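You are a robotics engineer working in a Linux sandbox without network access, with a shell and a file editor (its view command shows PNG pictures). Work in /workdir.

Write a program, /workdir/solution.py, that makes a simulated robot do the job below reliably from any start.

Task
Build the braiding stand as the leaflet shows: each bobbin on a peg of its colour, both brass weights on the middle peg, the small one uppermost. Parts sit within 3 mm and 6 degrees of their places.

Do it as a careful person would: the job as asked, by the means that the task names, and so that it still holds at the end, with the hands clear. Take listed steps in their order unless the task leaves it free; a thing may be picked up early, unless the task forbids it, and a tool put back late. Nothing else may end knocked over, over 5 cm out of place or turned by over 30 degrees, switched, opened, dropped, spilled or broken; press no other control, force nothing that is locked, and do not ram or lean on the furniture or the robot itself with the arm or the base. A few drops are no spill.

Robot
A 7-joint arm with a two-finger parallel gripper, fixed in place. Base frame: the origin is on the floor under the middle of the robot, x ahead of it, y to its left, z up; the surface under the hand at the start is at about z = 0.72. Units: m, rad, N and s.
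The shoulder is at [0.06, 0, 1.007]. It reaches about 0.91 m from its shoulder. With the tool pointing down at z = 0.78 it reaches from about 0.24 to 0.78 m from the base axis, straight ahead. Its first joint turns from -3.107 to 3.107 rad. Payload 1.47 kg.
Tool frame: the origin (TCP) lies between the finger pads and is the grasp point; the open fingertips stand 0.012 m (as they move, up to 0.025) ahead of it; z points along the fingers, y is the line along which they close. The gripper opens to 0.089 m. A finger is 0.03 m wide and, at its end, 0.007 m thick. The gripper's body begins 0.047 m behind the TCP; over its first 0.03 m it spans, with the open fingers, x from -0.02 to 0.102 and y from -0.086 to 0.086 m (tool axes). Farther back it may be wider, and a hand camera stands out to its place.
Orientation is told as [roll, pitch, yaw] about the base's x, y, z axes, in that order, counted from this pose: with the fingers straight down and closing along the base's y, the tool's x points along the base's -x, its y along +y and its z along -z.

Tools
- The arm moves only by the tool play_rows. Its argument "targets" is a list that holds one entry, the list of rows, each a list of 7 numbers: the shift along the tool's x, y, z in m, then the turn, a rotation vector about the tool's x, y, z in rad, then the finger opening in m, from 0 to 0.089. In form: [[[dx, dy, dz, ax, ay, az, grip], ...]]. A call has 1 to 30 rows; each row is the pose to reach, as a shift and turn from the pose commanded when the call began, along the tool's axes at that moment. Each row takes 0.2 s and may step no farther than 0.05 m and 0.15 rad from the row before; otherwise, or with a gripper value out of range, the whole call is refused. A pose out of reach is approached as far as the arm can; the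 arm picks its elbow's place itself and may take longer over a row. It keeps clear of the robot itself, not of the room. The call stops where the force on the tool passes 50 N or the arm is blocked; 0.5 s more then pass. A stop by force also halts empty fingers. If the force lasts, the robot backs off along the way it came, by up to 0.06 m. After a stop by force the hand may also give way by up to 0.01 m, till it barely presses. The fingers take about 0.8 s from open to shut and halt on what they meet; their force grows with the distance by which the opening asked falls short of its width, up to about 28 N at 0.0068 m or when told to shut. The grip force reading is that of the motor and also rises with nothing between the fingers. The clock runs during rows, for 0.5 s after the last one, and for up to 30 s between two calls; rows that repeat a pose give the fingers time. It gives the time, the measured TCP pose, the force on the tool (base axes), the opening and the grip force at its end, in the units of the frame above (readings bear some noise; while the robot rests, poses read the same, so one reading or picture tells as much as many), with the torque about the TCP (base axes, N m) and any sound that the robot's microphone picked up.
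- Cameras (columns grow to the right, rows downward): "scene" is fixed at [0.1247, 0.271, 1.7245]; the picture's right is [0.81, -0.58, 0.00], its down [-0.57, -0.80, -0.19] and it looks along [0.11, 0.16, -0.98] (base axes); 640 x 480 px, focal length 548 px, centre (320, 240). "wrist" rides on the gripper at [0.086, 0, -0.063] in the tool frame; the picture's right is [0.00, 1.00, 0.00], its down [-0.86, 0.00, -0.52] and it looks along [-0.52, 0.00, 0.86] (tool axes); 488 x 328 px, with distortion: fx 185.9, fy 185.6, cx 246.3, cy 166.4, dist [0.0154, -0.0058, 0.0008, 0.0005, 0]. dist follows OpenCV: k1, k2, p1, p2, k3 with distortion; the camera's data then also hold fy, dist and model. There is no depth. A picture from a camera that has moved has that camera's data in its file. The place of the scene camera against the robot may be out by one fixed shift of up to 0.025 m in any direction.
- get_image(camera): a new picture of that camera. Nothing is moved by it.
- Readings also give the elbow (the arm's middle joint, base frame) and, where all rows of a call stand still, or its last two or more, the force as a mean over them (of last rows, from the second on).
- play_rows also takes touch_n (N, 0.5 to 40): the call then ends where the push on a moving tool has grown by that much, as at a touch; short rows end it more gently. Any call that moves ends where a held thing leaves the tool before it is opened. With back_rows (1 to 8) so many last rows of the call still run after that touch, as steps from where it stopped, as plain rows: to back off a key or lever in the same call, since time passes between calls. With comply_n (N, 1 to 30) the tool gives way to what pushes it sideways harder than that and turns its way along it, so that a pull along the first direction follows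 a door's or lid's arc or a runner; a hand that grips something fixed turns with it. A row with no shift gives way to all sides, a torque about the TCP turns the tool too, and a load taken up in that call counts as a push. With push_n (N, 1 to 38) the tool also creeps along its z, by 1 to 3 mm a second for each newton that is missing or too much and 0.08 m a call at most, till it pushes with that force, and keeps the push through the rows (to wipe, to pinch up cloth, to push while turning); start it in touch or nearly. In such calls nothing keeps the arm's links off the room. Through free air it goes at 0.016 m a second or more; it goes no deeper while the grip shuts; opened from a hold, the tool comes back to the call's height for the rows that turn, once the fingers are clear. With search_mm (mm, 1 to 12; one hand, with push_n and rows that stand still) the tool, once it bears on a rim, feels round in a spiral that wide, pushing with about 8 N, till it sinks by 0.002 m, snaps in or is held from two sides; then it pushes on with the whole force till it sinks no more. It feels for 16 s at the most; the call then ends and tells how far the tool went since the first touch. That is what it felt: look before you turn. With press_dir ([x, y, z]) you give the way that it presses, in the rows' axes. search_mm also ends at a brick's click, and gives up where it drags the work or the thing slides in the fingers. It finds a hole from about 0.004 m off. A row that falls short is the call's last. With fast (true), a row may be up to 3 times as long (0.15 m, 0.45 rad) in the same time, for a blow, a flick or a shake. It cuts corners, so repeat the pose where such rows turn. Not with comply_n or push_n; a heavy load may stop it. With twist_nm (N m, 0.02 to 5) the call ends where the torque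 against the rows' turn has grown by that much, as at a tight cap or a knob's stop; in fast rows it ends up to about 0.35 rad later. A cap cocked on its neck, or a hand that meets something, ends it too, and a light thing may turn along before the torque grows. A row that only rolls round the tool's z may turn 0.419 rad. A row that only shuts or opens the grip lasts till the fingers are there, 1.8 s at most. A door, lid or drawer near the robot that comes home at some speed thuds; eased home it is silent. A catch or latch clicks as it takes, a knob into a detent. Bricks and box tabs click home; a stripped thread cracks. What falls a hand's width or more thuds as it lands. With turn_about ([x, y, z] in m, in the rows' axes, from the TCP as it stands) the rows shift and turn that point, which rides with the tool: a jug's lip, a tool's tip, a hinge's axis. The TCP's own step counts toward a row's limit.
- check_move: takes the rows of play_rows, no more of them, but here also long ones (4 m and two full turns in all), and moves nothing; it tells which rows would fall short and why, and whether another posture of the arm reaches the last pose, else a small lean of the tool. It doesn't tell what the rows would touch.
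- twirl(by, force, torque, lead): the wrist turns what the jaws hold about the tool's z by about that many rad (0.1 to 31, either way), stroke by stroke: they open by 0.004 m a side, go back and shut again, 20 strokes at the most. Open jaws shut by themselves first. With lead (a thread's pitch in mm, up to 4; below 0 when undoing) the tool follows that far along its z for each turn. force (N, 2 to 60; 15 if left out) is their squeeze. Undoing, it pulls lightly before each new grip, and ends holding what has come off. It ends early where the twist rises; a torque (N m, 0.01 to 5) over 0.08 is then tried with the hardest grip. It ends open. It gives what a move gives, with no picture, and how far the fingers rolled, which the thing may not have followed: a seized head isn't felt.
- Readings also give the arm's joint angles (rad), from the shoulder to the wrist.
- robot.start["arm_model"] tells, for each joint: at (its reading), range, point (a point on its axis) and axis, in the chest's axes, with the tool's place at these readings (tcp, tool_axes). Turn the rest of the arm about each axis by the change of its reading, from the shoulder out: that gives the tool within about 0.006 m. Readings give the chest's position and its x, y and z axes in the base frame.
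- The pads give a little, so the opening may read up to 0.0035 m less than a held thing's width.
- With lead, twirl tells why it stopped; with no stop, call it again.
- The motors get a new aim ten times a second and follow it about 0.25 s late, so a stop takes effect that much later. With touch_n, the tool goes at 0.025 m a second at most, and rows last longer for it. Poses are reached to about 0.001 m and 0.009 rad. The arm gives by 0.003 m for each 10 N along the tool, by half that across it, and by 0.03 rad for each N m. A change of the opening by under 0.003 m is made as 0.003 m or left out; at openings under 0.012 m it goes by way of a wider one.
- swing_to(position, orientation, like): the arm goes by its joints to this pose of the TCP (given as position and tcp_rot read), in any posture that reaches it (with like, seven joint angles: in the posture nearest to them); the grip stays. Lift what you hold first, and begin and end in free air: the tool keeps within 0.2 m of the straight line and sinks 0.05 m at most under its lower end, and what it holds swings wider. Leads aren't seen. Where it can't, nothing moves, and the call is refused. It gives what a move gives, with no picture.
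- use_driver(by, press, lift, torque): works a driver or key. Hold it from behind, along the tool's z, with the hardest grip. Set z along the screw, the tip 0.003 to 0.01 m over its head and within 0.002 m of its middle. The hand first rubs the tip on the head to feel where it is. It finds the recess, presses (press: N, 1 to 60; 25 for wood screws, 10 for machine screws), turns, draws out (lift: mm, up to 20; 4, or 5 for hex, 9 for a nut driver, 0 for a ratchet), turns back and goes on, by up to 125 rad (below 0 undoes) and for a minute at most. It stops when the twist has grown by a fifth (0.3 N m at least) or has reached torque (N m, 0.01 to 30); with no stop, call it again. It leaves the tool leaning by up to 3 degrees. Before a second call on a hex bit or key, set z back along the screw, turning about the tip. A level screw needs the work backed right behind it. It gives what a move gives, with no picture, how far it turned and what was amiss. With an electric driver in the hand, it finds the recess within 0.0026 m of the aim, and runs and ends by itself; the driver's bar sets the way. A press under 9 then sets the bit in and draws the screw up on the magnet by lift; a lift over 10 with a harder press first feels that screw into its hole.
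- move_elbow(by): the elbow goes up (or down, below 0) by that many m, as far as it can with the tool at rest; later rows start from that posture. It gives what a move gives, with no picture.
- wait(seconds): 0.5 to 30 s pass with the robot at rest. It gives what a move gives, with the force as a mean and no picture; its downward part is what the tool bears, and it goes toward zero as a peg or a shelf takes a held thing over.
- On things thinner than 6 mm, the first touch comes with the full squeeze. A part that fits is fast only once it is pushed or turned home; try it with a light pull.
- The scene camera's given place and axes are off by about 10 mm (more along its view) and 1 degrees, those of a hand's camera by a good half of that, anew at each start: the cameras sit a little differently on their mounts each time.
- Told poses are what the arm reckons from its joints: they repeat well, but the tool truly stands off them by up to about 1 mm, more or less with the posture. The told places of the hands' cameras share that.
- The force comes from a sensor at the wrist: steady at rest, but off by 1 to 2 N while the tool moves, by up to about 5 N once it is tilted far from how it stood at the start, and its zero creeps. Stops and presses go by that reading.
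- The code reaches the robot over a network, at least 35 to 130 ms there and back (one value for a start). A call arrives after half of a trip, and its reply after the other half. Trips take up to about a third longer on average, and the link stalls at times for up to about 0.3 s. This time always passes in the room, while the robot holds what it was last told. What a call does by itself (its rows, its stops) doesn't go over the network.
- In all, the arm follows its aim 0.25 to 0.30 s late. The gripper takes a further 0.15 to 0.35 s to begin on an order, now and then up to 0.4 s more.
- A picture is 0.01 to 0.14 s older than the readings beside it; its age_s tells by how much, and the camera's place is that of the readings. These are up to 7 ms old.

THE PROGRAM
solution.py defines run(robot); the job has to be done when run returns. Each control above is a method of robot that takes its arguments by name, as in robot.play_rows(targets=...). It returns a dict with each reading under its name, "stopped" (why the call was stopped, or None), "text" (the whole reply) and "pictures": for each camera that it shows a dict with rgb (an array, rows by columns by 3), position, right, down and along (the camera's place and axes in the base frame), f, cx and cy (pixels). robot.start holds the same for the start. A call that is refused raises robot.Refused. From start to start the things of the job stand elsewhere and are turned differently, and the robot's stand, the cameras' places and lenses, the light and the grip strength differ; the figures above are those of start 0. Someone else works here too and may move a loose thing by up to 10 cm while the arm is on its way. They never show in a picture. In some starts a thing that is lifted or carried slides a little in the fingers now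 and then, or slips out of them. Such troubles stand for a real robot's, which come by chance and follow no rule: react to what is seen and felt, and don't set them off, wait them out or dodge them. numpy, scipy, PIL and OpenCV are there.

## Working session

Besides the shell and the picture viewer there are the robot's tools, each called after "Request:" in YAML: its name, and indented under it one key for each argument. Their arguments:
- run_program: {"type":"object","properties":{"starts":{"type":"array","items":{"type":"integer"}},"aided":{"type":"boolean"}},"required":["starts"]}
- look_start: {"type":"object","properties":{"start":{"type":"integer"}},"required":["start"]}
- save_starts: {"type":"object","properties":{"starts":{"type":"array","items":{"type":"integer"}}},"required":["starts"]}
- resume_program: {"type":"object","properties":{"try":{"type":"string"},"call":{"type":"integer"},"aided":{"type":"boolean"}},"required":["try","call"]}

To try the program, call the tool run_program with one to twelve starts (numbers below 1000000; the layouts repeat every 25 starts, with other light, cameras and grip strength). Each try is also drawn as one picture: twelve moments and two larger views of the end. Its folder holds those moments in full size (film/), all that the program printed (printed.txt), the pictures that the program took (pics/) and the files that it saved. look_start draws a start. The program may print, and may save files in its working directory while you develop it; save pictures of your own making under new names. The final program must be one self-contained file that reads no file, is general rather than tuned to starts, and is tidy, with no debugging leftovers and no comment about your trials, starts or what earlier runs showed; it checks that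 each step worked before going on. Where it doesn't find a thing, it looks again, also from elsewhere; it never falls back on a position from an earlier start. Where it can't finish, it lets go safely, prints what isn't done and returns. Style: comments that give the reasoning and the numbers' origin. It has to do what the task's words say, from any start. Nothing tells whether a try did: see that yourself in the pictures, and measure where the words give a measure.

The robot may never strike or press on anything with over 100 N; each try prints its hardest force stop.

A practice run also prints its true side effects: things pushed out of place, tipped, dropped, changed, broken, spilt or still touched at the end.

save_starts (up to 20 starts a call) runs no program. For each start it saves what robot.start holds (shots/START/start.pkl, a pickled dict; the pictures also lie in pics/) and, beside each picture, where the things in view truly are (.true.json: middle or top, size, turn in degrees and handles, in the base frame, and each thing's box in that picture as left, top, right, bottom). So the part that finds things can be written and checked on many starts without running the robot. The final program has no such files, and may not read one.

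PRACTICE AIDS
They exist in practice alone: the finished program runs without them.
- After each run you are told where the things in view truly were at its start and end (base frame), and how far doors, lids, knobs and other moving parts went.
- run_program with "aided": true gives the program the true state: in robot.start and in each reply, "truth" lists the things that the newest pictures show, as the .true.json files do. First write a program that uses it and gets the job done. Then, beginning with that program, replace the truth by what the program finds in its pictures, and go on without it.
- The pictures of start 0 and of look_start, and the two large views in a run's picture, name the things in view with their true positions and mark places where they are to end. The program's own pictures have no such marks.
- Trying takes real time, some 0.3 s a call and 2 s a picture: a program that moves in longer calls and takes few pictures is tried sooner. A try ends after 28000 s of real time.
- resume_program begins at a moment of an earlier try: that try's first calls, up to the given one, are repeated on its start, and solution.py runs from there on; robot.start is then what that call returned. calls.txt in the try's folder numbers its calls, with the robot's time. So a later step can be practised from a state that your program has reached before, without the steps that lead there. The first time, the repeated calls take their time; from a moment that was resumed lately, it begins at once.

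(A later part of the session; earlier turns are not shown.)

Request:
run_program:
  starts: [1,2,4,13,18,31,44,45]
  aided: true

```text
start 1: the program ran to its end; ended at 63 s after 38 calls; force stops 0; side effects: none; picture: runs/011_start1/film.png
truly, at the start (base frame, m): braiding stand base middle [0.392, 0.357, 0.747], turned -45.0 degrees; large counterweight middle [0.194, 0.31, 0.726], turned -118.0 degrees; small counterweight middle [0.489, 0.097, 0.726], turned 156.0 degrees; red braiding bobbin middle [0.708, 0.266, 0.738], turned -159.0 degrees; red braiding bobbin middle [0.364, 0.182, 0.738], turned 73.0 degrees; yellow braiding bobbin middle [0.682, 0.193, 0.738], turned 16.0 degrees; yellow braiding bobbin middle [0.503, -0.003, 0.738], turned 128.0 degrees; blue braiding bobbin middle [0.47, 0.039, 0.738], turned -35.0 degrees; blue braiding bobbin middle [0.601, 0.328, 0.738], turned 73.0 degrees; green braiding bobbin middle [0.37, 0.065, 0.738], turned -24.0 degrees; green braiding bobbin middle [0.576, 0.147, 0.738], turned -87.0 degrees; braiding stand leg middle [0.248, 0.572, 0.821], turned -45.0 degrees; braiding stand leg middle [0.29, 0.615, 0.821], turned -45.0 degrees; braiding stand leg middle [0.296, 0.524, 0.821], turned -45.0 degrees; braiding stand leg middle [0.338, 0.567, 0.821], turned -45.0 degrees; braiding stand top middle [0.104, 0.437, 0.74], turned 166.0 degrees
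truly, at the end (base frame, m): braiding stand base middle [0.392, 0.357, 0.747], turned -45.0 degrees; large counterweight middle [0.194, 0.31, 0.726], turned -118.0 degrees; small counterweight middle [0.489, 0.097, 0.726], turned 156.0 degrees; red braiding bobbin middle [0.708, 0.266, 0.738], turned -159.0 degrees; red braiding bobbin middle [0.364, 0.182, 0.738], turned 73.0 degrees; yellow braiding bobbin middle [0.682, 0.193, 0.738], turned 16.0 degrees; yellow braiding bobbin middle [0.549, 0.049, 0.738], turned 107.0 degrees; blue braiding bobbin middle [0.47, 0.039, 0.738], turned -35.0 degrees; blue braiding bobbin middle [0.601, 0.328, 0.738], turned 73.0 degrees; green braiding bobbin middle [0.37, 0.065, 0.738], turned -24.0 degrees; green braiding bobbin middle [0.576, 0.147, 0.738], turned -87.0 degrees; braiding stand leg middle [0.248, 0.572, 0.821], turned -45.0 degrees; braiding stand leg middle [0.29, 0.615, 0.821], turned -45.0 degrees; braiding stand leg middle [0.296, 0.524, 0.821], turned -45.0 degrees; braiding stand leg middle [0.338, 0.567, 0.821], turned -45.0 degrees; braiding stand top middle [0.104, 0.437, 0.74], turned 166.0 degrees
[0.127 0.445 1.03 ] 0.0 [-0.3 -0.1 -0.7] [ 1.073 -0.476  0.332  2.499  0.293  0.574 -0.211] [ 0.  -0.3  0.3] None
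[0.366 0.33  1.03 ] 0.0 [ 1.2 -0.3  1.2] [ 0.695 -0.459  0.12   2.508  0.108  0.546 -0.08 ] [ 0.  -0.2  0. ] None
[0.499 0.099 1.03 ] 0.0 [0.4 0.4 1.2] [ 0.29  -0.454 -0.065  2.503 -0.047  0.553  0.031] [ 0.2 -0.2 -0.2] None
[0.371 0.378 0.98 ] -1.66 [ 1.   0.1 -2.5] [ 0.264  0.227  0.89   1.845 -0.602  1.379  2.124] [ 0.  -0.4  0.1] None
[0.415 0.337 0.98 ] 1.66 [-0.2 -0.1  0.8] [ 0.532  0.136  0.042  1.866  0.433  1.295 -2.005] [0.2 0.1 0.6] None
[0.392 0.357 0.96 ] 0.0 [-0.4  0.9 -0.5] [ 0.646  0.068  0.182  1.984 -0.012  1.089  0.014] [-0.4  0.2  0.1] None
[0.27  0.514 0.97 ] 0.0 [-0.4  0.   0.8] [ 8.130e-01 -1.200e-02  3.700e-01  2.267e+00  9.000e-03  3.470e-01
 -2.000e-03] [-0.1 -0.5  0. ] None
[0.099 0.387 0.97 ] 0.0 [ 0.7 -0.9 -1.6] [ 1.161 -0.6    0.318  2.717  0.333  0.574 -0.244] [-0.1 -0.3 -0.2] None
[0.194 0.31  0.97 ] -1.23 [0.4 0.4 0.2] [ 0.454 -0.803  0.852  2.581  0.183  1.002  1.15 ] [-0.2  0.   0. ] None
    [ 0.291 -0.393  1.229  2.786 -0.159  0.499  1.7  ]
[0.489 0.097 0.97 ] 0.0 [ 0.  -1.3 -0.1] [ 0.377 -0.37  -0.155  2.56  -0.127  0.518  0.099] [-0.2 -0.1  0.1] None
    [ 0.283  0.014 -0.155  2.779 -0.403 -0.093  0.321]
[0.708 0.266 0.97 ] 0.0 [ 0.6  0.  -1.6] [ 0.375  0.499  0.017  1.518 -0.007  0.691  0.002] [ 0.1  0.  -0.2] None
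    [ 0.375  0.649  0.016  1.772 -0.016  0.283  0.01 ]
[ 0.503 -0.003  0.97 ] 0.0 [-0.9 -0.3 -0.3] [ 0.113 -0.365 -0.12   2.564 -0.098  0.497  0.075] [-0.2 -0.4 -0.2] None
    [ 0.091  0.023 -0.126  2.787 -0.127 -0.112  0.105]
[0.37  0.065 0.97 ] -1.55 [ 0.4  0.5 -0.2] [-0.216 -0.583  0.627  2.519 -0.12   1.161  1.712] [0.1 0.  0.1] None
    [-0.44  -0.176  0.967  2.69  -0.424  0.731  2.19 ]

start 2: the program ran to its end; ended at 64 s after 38 calls; force stops 0; side effects: none; picture: runs/011_start2/film.png
truly, at the start (base frame, m): braiding stand base middle [0.48, -0.017, 0.747], turned -87.0 degrees; large counterweight middle [0.316, 0.067, 0.726], turned 1.0 degrees; small counterweight middle [0.329, -0.144, 0.726], turned -129.0 degrees; red braiding bobbin middle [0.305, -0.35, 0.738], turned 127.0 degrees; red braiding bobbin middle [0.465, -0.316, 0.738], turned -72.0 degrees; yellow braiding bobbin middle [0.538, -0.231, 0.738], turned 164.0 degrees; yellow braiding bobbin middle [0.557, -0.353, 0.738], turned 60.0 degrees; blue braiding bobbin middle [0.308, -0.021, 0.738], turned 9.0 degrees; blue braiding bobbin middle [0.383, -0.29, 0.738], turned 70.0 degrees; green braiding bobbin middle [0.429, -0.197, 0.738], turned -145.0 degrees; green braiding bobbin middle [0.324, -0.228, 0.738], turned 174.0 degrees; braiding stand leg middle [0.476, 0.249, 0.821], turned -80.0 degrees; braiding stand leg middle [0.535, 0.259, 0.821], turned -80.0 degrees; braiding stand leg middle [0.487, 0.182, 0.821], turned -80.0 degrees; braiding stand leg middle [0.547, 0.192, 0.821], turned -80.0 degrees; braiding stand top middle [0.289, 0.252, 0.741], turned 16.0 degrees
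truly, at the end (base frame, m): braiding stand base middle [0.48, -0.017, 0.747], turned -87.0 degrees; large counterweight middle [0.316, 0.067, 0.726], turned 1.0 degrees; small counterweight middle [0.329, -0.144, 0.726], turned -129.0 degrees; red braiding bobbin middle [0.305, -0.35, 0.738], turned 127.0 degrees; red braiding bobbin middle [0.465, -0.316, 0.738], turned -72.0 degrees; yellow braiding bobbin middle [0.538, -0.231, 0.738], turned 164.0 degrees; yellow braiding bobbin middle [0.557, -0.353, 0.738], turned 60.0 degrees; blue braiding bobbin middle [0.308, -0.021, 0.738], turned 9.0 degrees; blue braiding bobbin middle [0.383, -0.29, 0.738], turned 70.0 degrees; green braiding bobbin middle [0.429, -0.197, 0.738], turned -145.0 degrees; green braiding bobbin middle [0.324, -0.228, 0.738], turned 174.0 degrees; braiding stand leg middle [0.476, 0.249, 0.821], turned -80.0 degrees; braiding stand leg middle [0.535, 0.259, 0.821], turned -80.0 degrees; braiding stand leg middle [0.487, 0.182, 0.821], turned -80.0 degrees; braiding stand leg middle [0.547, 0.192, 0.821], turned -80.0 degrees; braiding stand top middle [0.289, 0.252, 0.741], turned 16.0 degrees
[0.441 0.239 1.03 ] 0.0 [-0.6 -0.1  0. ] [ 0.895 -0.478 -0.319  2.503 -0.279  0.567  0.202] [-0.6  0.3 -0.2] None
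[ 0.51  -0.018  1.03 ] 0.0 [-0.6 -0.5  0.4] [ 0.48  -0.513 -0.489  2.489 -0.435  0.607  0.318] [-0.1 -0.6  0.7] None
[ 0.421 -0.269  1.03 ] 0.0 [-1.   0.3 -0.6] [ 0.079 -0.579 -0.663  2.482 -0.616  0.651  0.452] [ 0.  -1.2  1. ] None
[0.482 0.013 0.98 ] -1.67 [ 0.7 -0.2 -1.6] [ 0.134 -0.066  0.113  2.108 -0.435  1.279  2.054] [ 0.6 -1.3  0.8] None
[ 0.48  -0.047  0.98 ] 1.67 [ 0.5 -0.  -0.5] [ 1.276 -0.707 -1.346  2.121 -0.26   1.22  -1.473] [-0.3  1.  -0.8] None
[ 0.48  -0.017  0.96 ] 0.0 [0.2 0.3 0.4] [ 0.77  -0.215 -0.763  2.224 -0.169  1.082  0.136] [-0.2 -0.3  0. ] None
[0.457 0.194 0.97 ] 0.0 [-0.   0.3  0.9] [ 0.873 -0.433 -0.445  2.63  -0.428  0.391  0.314] [-0.5  0.1 -0.1] None
[0.255 0.215 0.97 ] 0.0 [ 0.3  0.2 -0.7] [ 1.075 -1.107 -0.241  2.958 -0.344  0.846  0.26 ] [-0.2  0.5 -0.7] None
[0.316 0.067 0.97 ] -2.0 [ 0.9 -0.2 -0.5] [ 0.415 -0.497  0.112  2.501 -0.284  1.426  2.332] [ 0.2 -1.1  0.8] None
    [ 0.375 -0.122  0.183  2.677 -0.379  0.925  2.58 ]
[ 0.329 -0.144  0.97 ] -1.72 [0.9 0.1 0.8] [ 0.065 -0.449 -0.229  2.459 -0.49   1.379  2.244] [ 0.6 -0.6  0.3] None
    [ 0.049 -0.077 -0.232  2.641 -0.557  0.867  2.464]
[ 0.305 -0.35   0.97 ] 0.0 [ 0.3 -0.2  0.2] [ 0.086 -0.737 -0.963  2.532 -0.937  0.805  0.675] [ 0.3 -1.2  0.9] None
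    [ 0.59  -0.141 -1.789  2.677 -1.401  0.024  1.122]
[ 0.557 -0.353  0.97 ] 0.0 [ 0.  -0.1 -0.1] [ 1.443 -0.471 -1.932  1.92  -0.719  0.693  0.475] [ 0.1 -0.8  1. ] None
    [ 1.686 -0.623 -2.325  2.07  -1.183  0.374  0.852]
[ 0.429 -0.197  0.97 ] -0.02 [-0.2 -1.7  1.3] [ 0.403 -0.67  -0.845  2.571 -0.824  0.738  0.625] [ 0.  -1.   0.9] None
    [ 0.354 -0.012 -1.075  2.747 -1.189 -0.082  0.993]

start 4: the program ran to its end; ended at 63 s after 38 calls; force stops 0; side effects: none; picture: runs/011_start4/film.png
truly, at the start (base frame, m): braiding stand base middle [0.355, 0.419, 0.747], turned -48.0 degrees; large counterweight middle [0.164, 0.401, 0.726], turned 64.0 degrees; small counterweight middle [0.211, 0.347, 0.726], turned -37.0 degrees; red braiding bobbin middle [0.568, 0.342, 0.738], turned 118.0 degrees; red braiding bobbin middle [0.538, 0.5, 0.738], turned -45.0 degrees; yellow braiding bobbin middle [0.71, 0.379, 0.738], turned -152.0 degrees; yellow braiding bobbin middle [0.453, 0.255, 0.738], turned 163.0 degrees; blue braiding bobbin middle [0.598, 0.233, 0.738], turned 113.0 degrees; blue braiding bobbin middle [0.418, 0.562, 0.738], turned 112.0 degrees; green braiding bobbin middle [0.524, 0.117, 0.738], turned 113.0 degrees; green braiding bobbin middle [0.498, 0.192, 0.738], turned -152.0 degrees; braiding stand leg middle [0.242, 0.662, 0.821], turned -55.0 degrees; braiding stand leg middle [0.291, 0.696, 0.821], turned -55.0 degrees; braiding stand leg middle [0.28, 0.606, 0.821], turned -55.0 degrees; braiding stand leg middle [0.33, 0.64, 0.821], turned -55.0 degrees; braiding stand top middle [0.123, 0.568, 0.738], turned -41.0 degrees
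truly, at the end (base frame, m): braiding stand base middle [0.355, 0.419, 0.747], turned -48.0 degrees; large counterweight middle [0.164, 0.401, 0.726], turned 64.0 degrees; small counterweight middle [0.211, 0.347, 0.726], turned -37.0 degrees; red braiding bobbin middle [0.535, 0.278, 0.738], turned 112.0 degrees; red braiding bobbin middle [0.538, 0.5, 0.738], turned -45.0 degrees; yellow braiding bobbin middle [0.71, 0.379, 0.738], turned -152.0 degrees; yellow braiding bobbin middle [0.453, 0.255, 0.738], turned 163.0 degrees; blue braiding bobbin middle [0.598, 0.233, 0.738], turned 113.0 degrees; blue braiding bobbin middle [0.418, 0.562, 0.738], turned 112.0 degrees; green braiding bobbin middle [0.524, 0.117, 0.738], turned 113.0 degrees; green braiding bobbin middle [0.498, 0.192, 0.738], turned -152.0 degrees; braiding stand leg middle [0.242, 0.662, 0.821], turned -55.0 degrees; braiding stand leg middle [0.291, 0.696, 0.821], turned -55.0 degrees; braiding stand leg middle [0.28, 0.606, 0.821], turned -55.0 degrees; braiding stand leg middle [0.33, 0.64, 0.821], turned -55.0 degrees; braiding stand top middle [0.123, 0.568, 0.738], turned -41.0 degrees
[0.066 0.45  1.03 ] 0.0 [-0.4  0.4 -0.1] [ 1.199 -0.482  0.344  2.503  0.3    0.564 -0.216] [-0.1 -0.5 -0.2] None
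[0.319 0.368 1.03 ] 0.0 [ 1.3 -0.4  0.4] [ 0.789 -0.454  0.157  2.498  0.141  0.564 -0.112] [-0.1 -0.3 -0.2] None
[0.482 0.157 1.03 ] 0.0 [-0.4  0.3  0.5] [ 0.384 -0.457 -0.026  2.51  -0.014  0.548  0.009] [ 0.  -0.7  0. ] None
[0.331 0.437 0.98 ] -1.66 [ 1.5  0.7 -2. ] [ 0.476  0.321  0.838  1.738 -0.658  1.419  2.135] [ 0.8  0.2 -0.1] None
[0.38  0.402 0.98 ] 1.66 [ 0.2 -0.5  0.3] [ 0.426  0.225  0.319  1.772  0.379  1.286 -1.946] [-0.5  0.   0.4] None
[0.355 0.419 0.96 ] 0.0 [-0.4  0.6 -0.4] [ 0.642  0.161  0.34   1.876 -0.065  1.119  0.044] [0.2 0.2 0.1] None
[0.266 0.594 0.97 ] 0.0 [-0.7 -0.3  0.6] [ 0.812  0.237  0.44   1.983 -0.216  0.407  0.154] [-0.6 -0.5 -0.2] None
[0.117 0.518 0.97 ] 0.0 [ 0.1 -0.1 -0.2] [ 0.857 -0.106  0.6    2.299  0.108  0.492 -0.075] [0.  0.1 0.3] None
[0.164 0.401 0.97 ] -0.08 [ 0.4 -0.4  0. ] [ 0.869 -0.52   0.466  2.639  0.36   0.55  -0.175] [-0.1 -0.1  0.4] None
    [ 0.611 -0.073  0.824  2.876  0.305 -0.122 -0.096]
[0.211 0.347 0.97 ] -0.62 [0.3 0.9 0.4] [ 0.574 -0.696  0.686  2.658  0.236  0.705  0.515] [-0.1  0.   0.1] None
    [ 0.208 -0.384  1.25   2.904  0.133  0.094  0.808]
[0.568 0.342 0.97 ] 0.0 [-0.3  0.5  0.5] [ 0.126  0.225  0.494  1.948 -0.201  0.56   0.136] [ 0.  -0.1  0.4] None
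    [ 0.304  0.443  0.243  2.145 -0.499  0.141  0.386]
[0.453 0.255 0.97 ] 0.0 [ 0.5  0.3 -0.2] [ 0.11  -0.293  0.466  2.473  0.264  0.499 -0.19 ] [-0.2 -0.1  0.4] None
    [ 0.372  0.089  0.105  2.681 -0.461 -0.075  0.367]
[0.524 0.117 0.97 ] 0.0 [ 1.  -0.1  0.3] [-0.052 -0.236  0.297  2.436  0.14   0.499 -0.108] [-0.3 -0.1  0. ] None
    [ 0.093  0.11   0.082  2.653 -0.361 -0.059  0.284]

start 13: the program ran to its end; ended at 65 s after 39 calls; force stops 0; side effects: none; picture: runs/011_start13/film.png
truly, at the start (base frame, m): braiding stand base middle [0.467, -0.055, 0.747], turned -87.0 degrees; large counterweight middle [0.277, 0.061, 0.726], turned 173.0 degrees; small counterweight middle [0.258, -0.06, 0.726], turned 172.0 degrees; red braiding bobbin middle [0.433, -0.37, 0.738], turned 150.0 degrees; red braiding bobbin middle [0.324, -0.082, 0.738], turned 8.0 degrees; yellow braiding bobbin middle [0.586, -0.292, 0.738], turned -47.0 degrees; yellow braiding bobbin middle [0.57, -0.215, 0.738], turned -136.0 degrees; blue braiding bobbin middle [0.667, -0.383, 0.738], turned 5.0 degrees; blue braiding bobbin middle [0.428, -0.217, 0.738], turned -174.0 degrees; green braiding bobbin middle [0.367, -0.27, 0.738], turned -117.0 degrees; green braiding bobbin middle [0.327, -0.398, 0.738], turned 91.0 degrees; braiding stand leg middle [0.557, 0.202, 0.821], turned -110.0 degrees; braiding stand leg middle [0.613, 0.182, 0.821], turned -110.0 degrees; braiding stand leg middle [0.534, 0.139, 0.821], turned -110.0 degrees; braiding stand leg middle [0.59, 0.118, 0.821], turned -110.0 degrees; braiding stand top middle [0.38, 0.225, 0.743], turned -85.0 degrees
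truly, at the end (base frame, m): braiding stand base middle [0.467, -0.055, 0.747], turned -87.0 degrees; large counterweight middle [0.277, 0.061, 0.726], turned 173.0 degrees; small counterweight middle [0.258, -0.06, 0.726], turned 172.0 degrees; red braiding bobbin middle [0.433, -0.37, 0.738], turned 150.0 degrees; red braiding bobbin middle [0.324, -0.082, 0.738], turned 8.0 degrees; yellow braiding bobbin middle [0.586, -0.292, 0.738], turned -47.0 degrees; yellow braiding bobbin middle [0.57, -0.215, 0.738], turned -136.0 degrees; blue braiding bobbin middle [0.667, -0.383, 0.738], turned 5.0 degrees; blue braiding bobbin middle [0.428, -0.217, 0.738], turned -174.0 degrees; green braiding bobbin middle [0.32, -0.285, 0.738], turned -116.0 degrees; green braiding bobbin middle [0.327, -0.398, 0.738], turned 91.0 degrees; braiding stand leg middle [0.557, 0.202, 0.821], turned -110.0 degrees; braiding stand leg middle [0.613, 0.182, 0.821], turned -110.0 degrees; braiding stand leg middle [0.534, 0.139, 0.821], turned -110.0 degrees; braiding stand leg middle [0.59, 0.118, 0.821], turned -110.0 degrees; braiding stand top middle [0.38, 0.225, 0.743], turned -85.0 degrees
[0.462 0.202 1.03 ] 0.0 [-0.8 -0.2 -0.2] [ 0.387 -0.459  0.077  2.512  0.066  0.546 -0.047] [-0.1 -0.3  0.2] None
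[ 0.506 -0.06   1.03 ] 0.0 [ 0.3 -0.4  0.8] [-0.012 -0.456 -0.119  2.506 -0.089  0.55   0.061] [-0.1 -0.1  0.2] None
[ 0.394 -0.302  1.03 ] -0.0 [-1.1  0.9  0.6] [-0.426 -0.476 -0.291  2.503 -0.264  0.571  0.194] [0.3 0.  0. ] None
[ 0.472 -0.025  0.98 ] -1.67 [ 2.   0.2 -0.3] [-0.49  -0.126  0.621  2.145 -0.367  1.248  2.007] [ 0.3  0.1 -0.1] None
[ 0.464 -0.085  0.98 ] 1.67 [-0.7 -0.7  0.8] [ 0.663 -0.229 -1.021  2.161  0.25   1.211 -1.906] [-0.2  0.2  0.6] None
[ 0.467 -0.055  0.96 ] 0.0 [ 0.   0.2 -1. ] [ 0.251 -0.194 -0.365  2.257 -0.079  1.072  0.068] [-0.1 -0.3  0.2] None
[0.516 0.142 0.97 ] -0.0 [-0.6  0.6 -0.1] [ 0.442 -0.267 -0.143  2.529 -0.094  0.346  0.065] [-0.3  0.2  0.3] None
[0.339 0.196 0.97 ] 0.0 [ 0.1 -0.5 -1. ] [ 0.654 -0.799 -0.045  2.852 -0.061  0.644  0.047] [0.2 0.  0.3] None
[0.277 0.061 0.97 ] -2.0 [0.9 0.3 0.7] [-0.227 -0.862  0.682  2.608  0.087  1.436  1.922] [ 0.1  0.  -0.1] None
    [-0.386 -0.496  1.107  2.81   0.15   0.895  2.204]
[ 0.258 -0.06   0.97 ] -2.0 [ 0.1 -0.7  1.3] [-0.546 -0.826  0.497  2.646 -0.031  1.477  2.072] [0.3 0.4 0. ] None
    [-0.646 -0.412  0.796  2.861 -0.028  0.906  2.375]
[ 0.433 -0.37   0.97 ] 0.0 [ 0.8 -0.2 -1.3] [-0.546 -0.072 -0.232  2.283 -0.044  0.492  0.031] [ 0.1  0.3 -0.1] None
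    [-0.637  0.22  -0.105  2.498  0.211 -0.012 -0.166]
[ 0.57  -0.215  0.97 ] 0.0 [ 0.3 -0.8  1.4] [-0.281  0.017 -0.12   2.173  0.016  0.517 -0.009] [-0.2 -0.1  0. ] None
    [-0.339  0.288 -0.037  2.391  0.157  0.023 -0.127]
[ 0.367 -0.27   0.97 ] -0.17 [ 0.3 -0.5  0.3] [-0.586 -0.483 -0.113  2.644 -0.251  0.56   0.372] [ 0.1 -0.1 -0.6] None
    [-1.297 -0.056  0.396  2.766 -1.216 -0.026  1.21 ]

start 18: the program ran to its end; ended at 61 s after 38 calls; force stops 0; side effects: none; picture: runs/011_start18/film.png
truly, at the start (base frame, m): braiding stand base middle [0.428, 0.393, 0.747], turned -45.0 degrees; large counterweight middle [0.558, 0.478, 0.726], turned 26.0 degrees; small counterweight middle [0.326, 0.218, 0.726], turned 154.0 degrees; red braiding bobbin middle [0.509, 0.125, 0.738], turned -138.0 degrees; red braiding bobbin middle [0.726, 0.311, 0.738], turned -64.0 degrees; yellow braiding bobbin middle [0.442, 0.185, 0.738], turned 167.0 degrees; yellow braiding bobbin middle [0.491, 0.023, 0.738], turned 163.0 degrees; blue braiding bobbin middle [0.365, 0.175, 0.738], turned 120.0 degrees; blue braiding bobbin middle [0.642, 0.26, 0.738], turned 156.0 degrees; green braiding bobbin middle [0.544, 0.074, 0.738], turned 73.0 degrees; green braiding bobbin middle [0.7, 0.197, 0.738], turned -171.0 degrees; braiding stand leg middle [0.245, 0.637, 0.821], turned -53.0 degrees; braiding stand leg middle [0.293, 0.673, 0.821], turned -53.0 degrees; braiding stand leg middle [0.287, 0.583, 0.821], turned -53.0 degrees; braiding stand leg middle [0.334, 0.619, 0.821], turned -53.0 degrees; braiding stand top middle [0.155, 0.497, 0.739], turned -82.0 degrees
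truly, at the end (base frame, m): braiding stand base middle [0.428, 0.393, 0.747], turned -45.0 degrees; large counterweight middle [0.558, 0.478, 0.726], turned 26.0 degrees; small counterweight middle [0.326, 0.218, 0.726], turned 154.0 degrees; red braiding bobbin middle [0.509, 0.125, 0.738], turned -138.0 degrees; red braiding bobbin middle [0.726, 0.311, 0.738], turned -64.0 degrees; yellow braiding bobbin middle [0.442, 0.185, 0.738], turned 167.0 degrees; yellow braiding bobbin middle [0.491, 0.023, 0.738], turned 163.0 degrees; blue braiding bobbin middle [0.365, 0.175, 0.738], turned 120.0 degrees; blue braiding bobbin middle [0.642, 0.26, 0.738], turned 156.0 degrees; green braiding bobbin middle [0.544, 0.074, 0.738], turned 73.0 degrees; green braiding bobbin middle [0.7, 0.197, 0.738], turned -171.0 degrees; braiding stand leg middle [0.245, 0.637, 0.821], turned -53.0 degrees; braiding stand leg middle [0.293, 0.673, 0.821], turned -53.0 degrees; braiding stand leg middle [0.287, 0.583, 0.821], turned -53.0 degrees; braiding stand leg middle [0.334, 0.619, 0.821], turned -53.0 degrees; braiding stand top middle [0.155, 0.497, 0.739], turned -82.0 degrees
[0.128 0.445 1.03 ] 0.0 [-0.2 -0.1 -0.7] [ 0.922 -0.508  0.468  2.496  0.428  0.592 -0.312] [ 0.  -0.1  0.2] None
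[0.368 0.328 1.03 ] 0.0 [ 0.2 -0.7  1.2] [ 0.517 -0.475  0.284  2.501  0.248  0.569 -0.182] [ 0.  -0.3 -0.2] None
[0.499 0.097 1.03 ] 0.0 [0.9 1.2 0.7] [ 0.124 -0.452  0.091  2.501  0.084  0.553 -0.063] [ 0.3 -0.1  0.1] None
[0.407 0.414 0.98 ] -1.66 [-0.2  0.2 -1.6] [ 0.312  0.461  0.934  1.618 -0.773  1.504  2.175] [ 0.3 -0.2 -0.3] None
[0.45  0.373 0.98 ] 1.66 [ 0.7 -0.8 -0.2] [-0.148  0.433  0.894  1.663  0.11   1.264 -1.745] [ 0.   0.2 -0.3] None
[0.428 0.393 0.96 ] 0.0 [-0.7  0.7  0.7] [ 0.229  0.286  0.665  1.766 -0.19   1.152  0.129] [ 0.4  0.1 -0.2] None
[0.269 0.572 0.97 ] 0.0 [-0.3  0.6 -0.7] [ 0.464  0.222  0.777  2.053 -0.358  0.41   0.262] [-0.4  0.4 -0.4] None
[0.146 0.448 0.97 ] 0.0 [ 1.2 -1.5  0.5] [ 0.607 -0.426  0.759  2.496  0.548  0.571 -0.403] [ 0.1 -0.1  0.1] None
[0.558 0.478 0.97 ] 0.0 [-0.5  2.8  0. ] [ 0.288  0.539  0.602  1.555 -0.447  0.723  0.265] [ 0.2 -0.2  0. ] None
    [ 0.351  0.682  0.429  1.785 -0.665  0.344  0.456]
[0.326 0.218 0.97 ] -1.14 [-0.5 -0.6 -1.4] [ 0.251 -0.656  0.614  2.613 -0.072  0.932  1.279] [-0.2 -0.1  0.3] None
    [-0.11  -0.332  1.107  2.8   -0.333  0.454  1.74 ]
[0.509 0.125 0.97 ] 0.0 [ 0.3 -0.3 -0.8] [ 0.316 -0.272 -0.044  2.485 -0.037  0.487  0.031] [ 0.2 -0.3  0.2] None
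    [ 0.346  0.079 -0.101  2.705 -0.155 -0.084  0.134]
[0.491 0.023 0.97 ] 0.0 [-0.2  0.6 -0.6] [ 0.171 -0.403 -0.117  2.594 -0.091  0.51   0.066] [0.2 0.  0.2] None
    [ 0.122 -0.012 -0.101  2.822 -0.127 -0.108  0.094]
[0.544 0.074 0.97 ] 0.0 [ 0.8  0.3 -0.5] [ 0.232 -0.188 -0.08   2.403 -0.026  0.49   0.019] [0.  0.2 0.9] None
    [ 0.176  0.136  0.003  2.628  0.147 -0.065 -0.119]

start 31: the program ran to its end; ended at 63 s after 38 calls; force stops 0; side effects: none; picture: runs/011_start31/film.png
truly, at the start (base frame, m): braiding stand base middle [0.419, 0.435, 0.747], turned -133.0 degrees; large counterweight middle [0.413, 0.155, 0.726], turned 146.0 degrees; small counterweight middle [0.251, 0.375, 0.726], turned -122.0 degrees; red braiding bobbin middle [0.63, 0.228, 0.738], turned 166.0 degrees; red braiding bobbin middle [0.5, 0.163, 0.738], turned 81.0 degrees; yellow braiding bobbin middle [0.566, 0.255, 0.738], turned -132.0 degrees; yellow braiding bobbin middle [0.387, 0.244, 0.738], turned -67.0 degrees; blue braiding bobbin middle [0.517, 0.307, 0.738], turned 34.0 degrees; blue braiding bobbin middle [0.686, 0.158, 0.738], turned -130.0 degrees; green braiding bobbin middle [0.604, 0.41, 0.738], turned 115.0 degrees; green braiding bobbin middle [0.449, 0.102, 0.738], turned -155.0 degrees; braiding stand leg middle [0.269, 0.624, 0.821], turned -40.0 degrees; braiding stand leg middle [0.308, 0.671, 0.821], turned -40.0 degrees; braiding stand leg middle [0.322, 0.581, 0.821], turned -40.0 degrees; braiding stand leg middle [0.36, 0.627, 0.821], turned -40.0 degrees; braiding stand top middle [0.137, 0.504, 0.741], turned -165.0 degrees
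truly, at the end (base frame, m): braiding stand base middle [0.419, 0.435, 0.747], turned -133.0 degrees; large counterweight middle [0.413, 0.155, 0.726], turned 146.0 degrees; small counterweight middle [0.251, 0.375, 0.726], turned -122.0 degrees; red braiding bobbin middle [0.63, 0.228, 0.738], turned 166.0 degrees; red braiding bobbin middle [0.5, 0.163, 0.738], turned 81.0 degrees; yellow braiding bobbin middle [0.566, 0.255, 0.738], turned -132.0 degrees; yellow braiding bobbin middle [0.387, 0.244, 0.738], turned -67.0 degrees; blue braiding bobbin middle [0.517, 0.307, 0.738], turned 34.0 degrees; blue braiding bobbin middle [0.686, 0.158, 0.738], turned -130.0 degrees; green braiding bobbin middle [0.604, 0.41, 0.738], turned 115.0 degrees; green braiding bobbin middle [0.449, 0.102, 0.738], turned -155.0 degrees; braiding stand leg middle [0.269, 0.624, 0.821], turned -40.0 degrees; braiding stand leg middle [0.308, 0.671, 0.821], turned -40.0 degrees; braiding stand leg middle [0.322, 0.581, 0.821], turned -40.0 degrees; braiding stand leg middle [0.36, 0.627, 0.821], turned -40.0 degrees; braiding stand top middle [0.137, 0.504, 0.741], turned -165.0 degrees
[0.1   0.448 1.03 ] 0.0 [-0.  -0.1 -0.1] [ 1.269 -0.463  0.202  2.506  0.18   0.552 -0.131] [-0.1 -0.4 -0.3] None
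[0.346 0.347 1.03 ] 0.0 [ 0.9 -0.2  0.8] [ 0.85  -0.452  0.026  2.506  0.031  0.55  -0.026] [0.2 0.4 0. ] None
[0.492 0.125 1.03 ] 0.0 [-0.7  0.8  1.1] [ 0.459 -0.464 -0.168  2.506 -0.155  0.557  0.113] [0.1 0.9 0.2] None
[0.396 0.455 0.98 ] -1.65 [ 1.6 -0.1  0.2] [ 0.684  0.445  0.541  1.503 -0.644  1.45   2.066] [-0.1  1.2 -0.1] None
[0.443 0.417 0.98 ] 1.65 [-0.8  0.5  0.6] [ 0.079  0.487  0.749  1.539  0.117  1.295 -1.742] [ 0.2 -0.6 -0.7] None
[0.419 0.435 0.96 ] 0.0 [ 1.2 -0.2 -0.3] [ 0.475  0.356  0.478  1.646 -0.173  1.182  0.113] [0.1 0.2 0.2] None
[0.292 0.57  0.97 ] -0.0 [-1.   0.  -0.6] [ 0.613  0.215  0.588  2.028 -0.278  0.408  0.199] [ 0.4  0.  -0.2] None
[0.129 0.455 0.97 ] 0.0 [ 1.1 -0.1 -0.9] [ 0.778 -0.363  0.635  2.494  0.421  0.531 -0.307] [ 0.6 -0.3 -0.5] None
[0.413 0.155 0.97 ] -0.52 [-0.3 -0.7  0. ] [-0.079 -0.639  0.578  2.667  0.168  0.658  0.461] [0.  1.  0.2] None
    [-0.569 -0.319  1.19   2.906 -0.045  0.03   0.803]
[0.251 0.375 0.97 ] 0.0 [ 0.5  0.7 -0.7] [ 0.67  -0.475  0.435  2.609  0.361  0.555 -0.265] [ 0.3 -0.2 -0.3] None
    [ 0.958 -0.024  0.312  2.812  0.709 -0.101 -0.548]
[0.63  0.228 0.97 ] 0.0 [ 0.2 -1.  -0.8] [ 0.227  0.206  0.159  1.946 -0.054  0.552  0.038] [-0.2  0.5 -0.2] None
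    [ 0.286  0.429  0.079  2.157 -0.159  0.117  0.127]
[0.387 0.244 0.97 ] -0.18 [0.9 0.2 0.6] [ 0.393 -0.504  0.279  2.653  0.084  0.545  0.143] [0.1 0.5 0.1] None
    [-0.339 -0.143  1.005  2.892 -0.208 -0.108  0.438]
[0.604 0.41  0.97 ] 0.0 [-0.2 -0.1 -0.3] [ 0.407  0.438  0.284  1.63  -0.195  0.656  0.126] [0.1 0.3 0. ] None
    [ 0.471  0.607  0.171  1.859 -0.312  0.253  0.234]

start 44: the program ran to its end; ended at 68 s after 38 calls; force stops 0; side effects: none; picture: runs/011_start44/film.png
truly, at the start (base frame, m): braiding stand base middle [0.48, -0.025, 0.747], turned -90.0 degrees; large counterweight middle [0.31, -0.144, 0.726], turned 164.0 degrees; small counterweight middle [0.405, 0.118, 0.726], turned 161.0 degrees; red braiding bobbin middle [0.309, -0.417, 0.738], turned -110.0 degrees; red braiding bobbin middle [0.388, -0.331, 0.738], turned -53.0 degrees; yellow braiding bobbin middle [0.425, -0.183, 0.738], turned 112.0 degrees; yellow braiding bobbin middle [0.621, -0.331, 0.738], turned -83.0 degrees; blue braiding bobbin middle [0.287, 0.005, 0.738], turned 114.0 degrees; blue braiding bobbin middle [0.484, -0.209, 0.738], turned 8.0 degrees; green braiding bobbin middle [0.599, -0.172, 0.738], turned 67.0 degrees; green braiding bobbin middle [0.459, -0.268, 0.738], turned -7.0 degrees; braiding stand leg middle [0.562, 0.226, 0.821], turned -105.0 degrees; braiding stand leg middle [0.62, 0.211, 0.821], turned -105.0 degrees; braiding stand leg middle [0.545, 0.161, 0.821], turned -105.0 degrees; braiding stand leg middle [0.603, 0.145, 0.821], turned -105.0 degrees; braiding stand top middle [0.364, 0.269, 0.743], turned 176.0 degrees
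truly, at the end (base frame, m): braiding stand base middle [0.48, -0.025, 0.747], turned -90.0 degrees; large counterweight middle [0.31, -0.144, 0.726], turned 164.0 degrees; small counterweight middle [0.405, 0.118, 0.726], turned 161.0 degrees; red braiding bobbin middle [0.309, -0.417, 0.738], turned -110.0 degrees; red braiding bobbin middle [0.388, -0.331, 0.738], turned -53.0 degrees; yellow braiding bobbin middle [0.425, -0.183, 0.738], turned 112.0 degrees; yellow braiding bobbin middle [0.621, -0.331, 0.738], turned -83.0 degrees; blue braiding bobbin middle [0.484, -0.209, 0.738], turned 8.0 degrees; green braiding bobbin middle [0.599, -0.172, 0.738], turned 67.0 degrees; green braiding bobbin middle [0.459, -0.268, 0.738], turned -7.0 degrees; braiding stand leg middle [0.562, 0.226, 0.821], turned -105.0 degrees; braiding stand leg middle [0.62, 0.211, 0.821], turned -105.0 degrees; braiding stand leg middle [0.545, 0.161, 0.821], turned -105.0 degrees; braiding stand leg middle [0.603, 0.145, 0.821], turned -105.0 degrees; braiding stand top middle [0.364, 0.269, 0.743], turned 176.0 degrees; leaflet middle [0.776, -0.007, 0.853], turned -86.0 degrees
[0.446 0.232 1.03 ] 0.0 [-0.4  0.   0. ] [ 0.281 -0.468  0.246  2.503  0.222  0.565 -0.164] [-0.2  0.1  0. ] None
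[ 0.509 -0.027  1.03 ] 0.0 [ 0.2 -0.3  0.1] [-0.113 -0.456  0.052  2.512  0.047  0.545 -0.031] [0.  0.  0.1] None
[ 0.416 -0.276  1.03 ] 0.0 [0.2 0.  0.7] [-0.506 -0.459 -0.147  2.508 -0.124  0.55   0.093] [-0.1 -0.1  0.1] None
[0.483 0.005 0.98 ] -1.67 [-0.9  0.4 -0.3] [-0.654 -0.117  0.853  2.121 -0.36   1.246  1.991] [-0.2 -0.2 -0.2] None
[ 0.479 -0.055  0.98 ] 1.67 [ 0.4 -0.8 -1. ] [ 0.398 -0.094 -0.726  2.114  0.384  1.255 -2.018] [-0.4  0.2 -0.1] None
[ 0.48  -0.025  0.96 ] 0.0 [ 0.  -0.1  0.3] [ 0.178 -0.152 -0.225  2.222 -0.04   1.075  0.038] [0.  0.  0.2] None
[0.526 0.166 0.97 ] 0.0 [-0.7  1.1  0.2] [ 0.367 -0.209 -0.023  2.48  -0.017  0.332  0.016] [-0.3  0.1  0. ] None
[0.327 0.236 0.97 ] 0.0 [-0.5 -1.3  0.2] [ 0.642 -0.735  0.086  2.813  0.101  0.618 -0.075] [ 0.4  0.1 -0.2] None
[ 0.31  -0.144  0.97 ] -1.97 [ 1.9 -0.3  0.1] [-0.902 -0.504  0.571  2.45  -0.119  1.346  2.112] [ 0.1 -0.3  0.1] None
    [-0.984 -0.073  0.752  2.613 -0.367  0.904  2.525]
[0.405 0.118 0.97 ] -0.83 [ 0.9 -0.8  0.6] [-0.066 -0.628  0.532  2.639 -0.058  0.794  0.956] [ 0.2 -0.1  0. ] None
    [-0.508 -0.335  1.073  2.859 -0.372  0.25   1.424]
[ 0.309 -0.417  0.97 ] 0.0 [-1.  -0.1  1.2] [-0.649 -0.225 -0.382  2.417 -0.168  0.499  0.12 ] [0.1 0.3 0.1] None
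    [-0.794  0.131 -0.154  2.621  0.41  -0.051 -0.323]
[ 0.621 -0.331  0.97 ] 0.0 [ 0.7  0.4 -0.8] [-0.295  0.339 -0.262  1.775  0.131  0.604 -0.084] [-0.4 -0.3  0.4] None
    [-0.344  0.531 -0.173  1.995  0.295  0.188 -0.22 ]
[ 0.599 -0.172  0.97 ] 0.0 [ 0.2 -0.3  1.3] [-0.086  0.052 -0.225  2.14   0.019  0.508 -0.014] [-0.1 -0.1  0.2] None
    [-0.187  0.316 -0.087  2.349  0.225  0.035 -0.176]

start 45: the program ran to its end; ended at 67 s after 39 calls; force stops 0; side effects: none; picture: runs/011_start45/film.png
truly, at the start (base frame, m): braiding stand base middle [0.448, 0.038, 0.747], turned -91.0 degrees; large counterweight middle [0.467, 0.234, 0.726], turned 113.0 degrees; small counterweight middle [0.284, -0.076, 0.726], turned 55.0 degrees; red braiding bobbin middle [0.411, -0.167, 0.738], turned -23.0 degrees; red braiding bobbin middle [0.284, -0.015, 0.738], turned 71.0 degrees; yellow braiding bobbin middle [0.299, -0.179, 0.738], turned 131.0 degrees; yellow braiding bobbin middle [0.295, 0.054, 0.738], turned 120.0 degrees; blue braiding bobbin middle [0.511, -0.297, 0.738], turned -145.0 degrees; blue braiding bobbin middle [0.39, -0.272, 0.738], turned 173.0 degrees; green braiding bobbin middle [0.598, -0.165, 0.738], turned 79.0 degrees; green braiding bobbin middle [0.607, -0.042, 0.738], turned -46.0 degrees; braiding stand leg middle [0.54, 0.261, 0.821], turned -78.0 degrees; braiding stand leg middle [0.599, 0.273, 0.821], turned -78.0 degrees; braiding stand leg middle [0.554, 0.195, 0.821], turned -78.0 degrees; braiding stand leg middle [0.613, 0.207, 0.821], turned -78.0 degrees; braiding stand top middle [0.294, 0.291, 0.74], turned -72.0 degrees
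truly, at the end (base frame, m): braiding stand base middle [0.448, 0.038, 0.747], turned -91.0 degrees; large counterweight middle [0.467, 0.234, 0.726], turned 113.0 degrees; small counterweight middle [0.284, -0.076, 0.726], turned 55.0 degrees; red braiding bobbin middle [0.411, -0.167, 0.738], turned -23.0 degrees; red braiding bobbin middle [0.284, -0.015, 0.738], turned 71.0 degrees; yellow braiding bobbin middle [0.299, -0.179, 0.738], turned 131.0 degrees; yellow braiding bobbin middle [0.295, 0.054, 0.738], turned 120.0 degrees; blue braiding bobbin middle [0.511, -0.297, 0.738], turned -145.0 degrees; blue braiding bobbin middle [0.39, -0.272, 0.738], turned 173.0 degrees; green braiding bobbin middle [0.598, -0.165, 0.738], turned 79.0 degrees; green braiding bobbin middle [0.607, -0.042, 0.738], turned -46.0 degrees; braiding stand leg middle [0.54, 0.261, 0.821], turned -78.0 degrees; braiding stand leg middle [0.599, 0.273, 0.821], turned -78.0 degrees; braiding stand leg middle [0.554, 0.195, 0.821], turned -78.0 degrees; braiding stand leg middle [0.613, 0.207, 0.821], turned -78.0 degrees; braiding stand top middle [0.294, 0.291, 0.74], turned -72.0 degrees
[0.405 0.289 1.03 ] 0.0 [-0.4  0.2 -0.1] [ 0.539 -0.457  0.152  2.506  0.131  0.553 -0.099] [ 0.3 -0.5  0.2] None
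[0.508 0.044 1.03 ] 0.0 [-0.4 -0.6 -0.3] [ 0.136 -0.456 -0.04   2.51  -0.026  0.546  0.024] [-0.3 -0.2  0.3] None
[ 0.454 -0.217  1.03 ] 0.0 [-0.1 -0.1  0.9] [-0.272 -0.468 -0.222  2.51  -0.197  0.55   0.141] [0.2 0.5 0.3] None
[0.446 0.068 0.98 ] -1.68 [0.9 0.2 0.7] [-0.403 -0.237  0.752  2.215 -0.281  1.232  1.941] [-0.3  0.  -0.1] None
[0.452 0.008 0.98 ] 1.68 [0.1 0.1 0.1] [ 0.895 -0.356 -1.004  2.234  0.148  1.192 -1.822] [-0.3  0.   0.1] None
[0.448 0.038 0.96 ] 0.0 [-0.4  0.  -0.5] [ 0.41  -0.265 -0.291  2.327 -0.087  1.077  0.072] [-0.2 -0.1  0.1] None
[0.522 0.209 0.97 ] 0.0 [-0.   0.6 -0.7] [ 0.56  -0.164 -0.136  2.435 -0.058  0.333  0.04 ] [-0.2 -0.4  0.3] None
[0.263 0.252 0.97 ] 0.0 [-0.4 -0.6  0. ] [ 0.894 -0.899  0.     2.896  0.     0.695  0.   ] [-0.1 -0.7  0.2] None
[0.467 0.234 0.97 ] 0.0 [ 1.2 -0.4 -0.2] [ 0.637 -0.26  -0.117  2.47  -0.065  0.494  0.047] [0.3 0.2 0. ] None
    [ 0.592  0.084 -0.061  2.697  0.026 -0.079 -0.016]
[ 0.284 -0.076  0.97 ] -2.0 [-0.3  1.   0.5] [-0.283 -0.618  0.241  2.574 -0.213  1.452  2.285] [ 0.1 -0.2  0. ] None
    [-0.332 -0.213  0.353  2.763 -0.311  0.922  2.562]
[ 0.411 -0.167  0.97 ] -0.47 [ 0.  -0.7 -0.3] [-0.112 -0.538 -0.232  2.642 -0.557  0.724  0.941] [-0.2 -0.1  0. ] None
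    [-0.417 -0.126 -0.066  2.796 -1.215  0.197  1.6  ]
[0.295 0.054 0.97 ] -2.0 [0.5 0.4 0. ] [-0.021 -0.665  0.478  2.569 -0.093  1.412  2.129] [-0.2 -0.5  0. ] None
    [-0.136 -0.248  0.714  2.758 -0.208  0.894  2.473]
[ 0.598 -0.165  0.97 ] 0.0 [ 0.1 -0.6 -0.5] [-2.020e-01  4.700e-02 -9.600e-02  2.145e+00 -2.000e-03  5.130e-01
  5.000e-03] [ 0.1 -0.1  0.1] None
    [-0.23   0.307 -0.054  2.36   0.063  0.035 -0.042]
```

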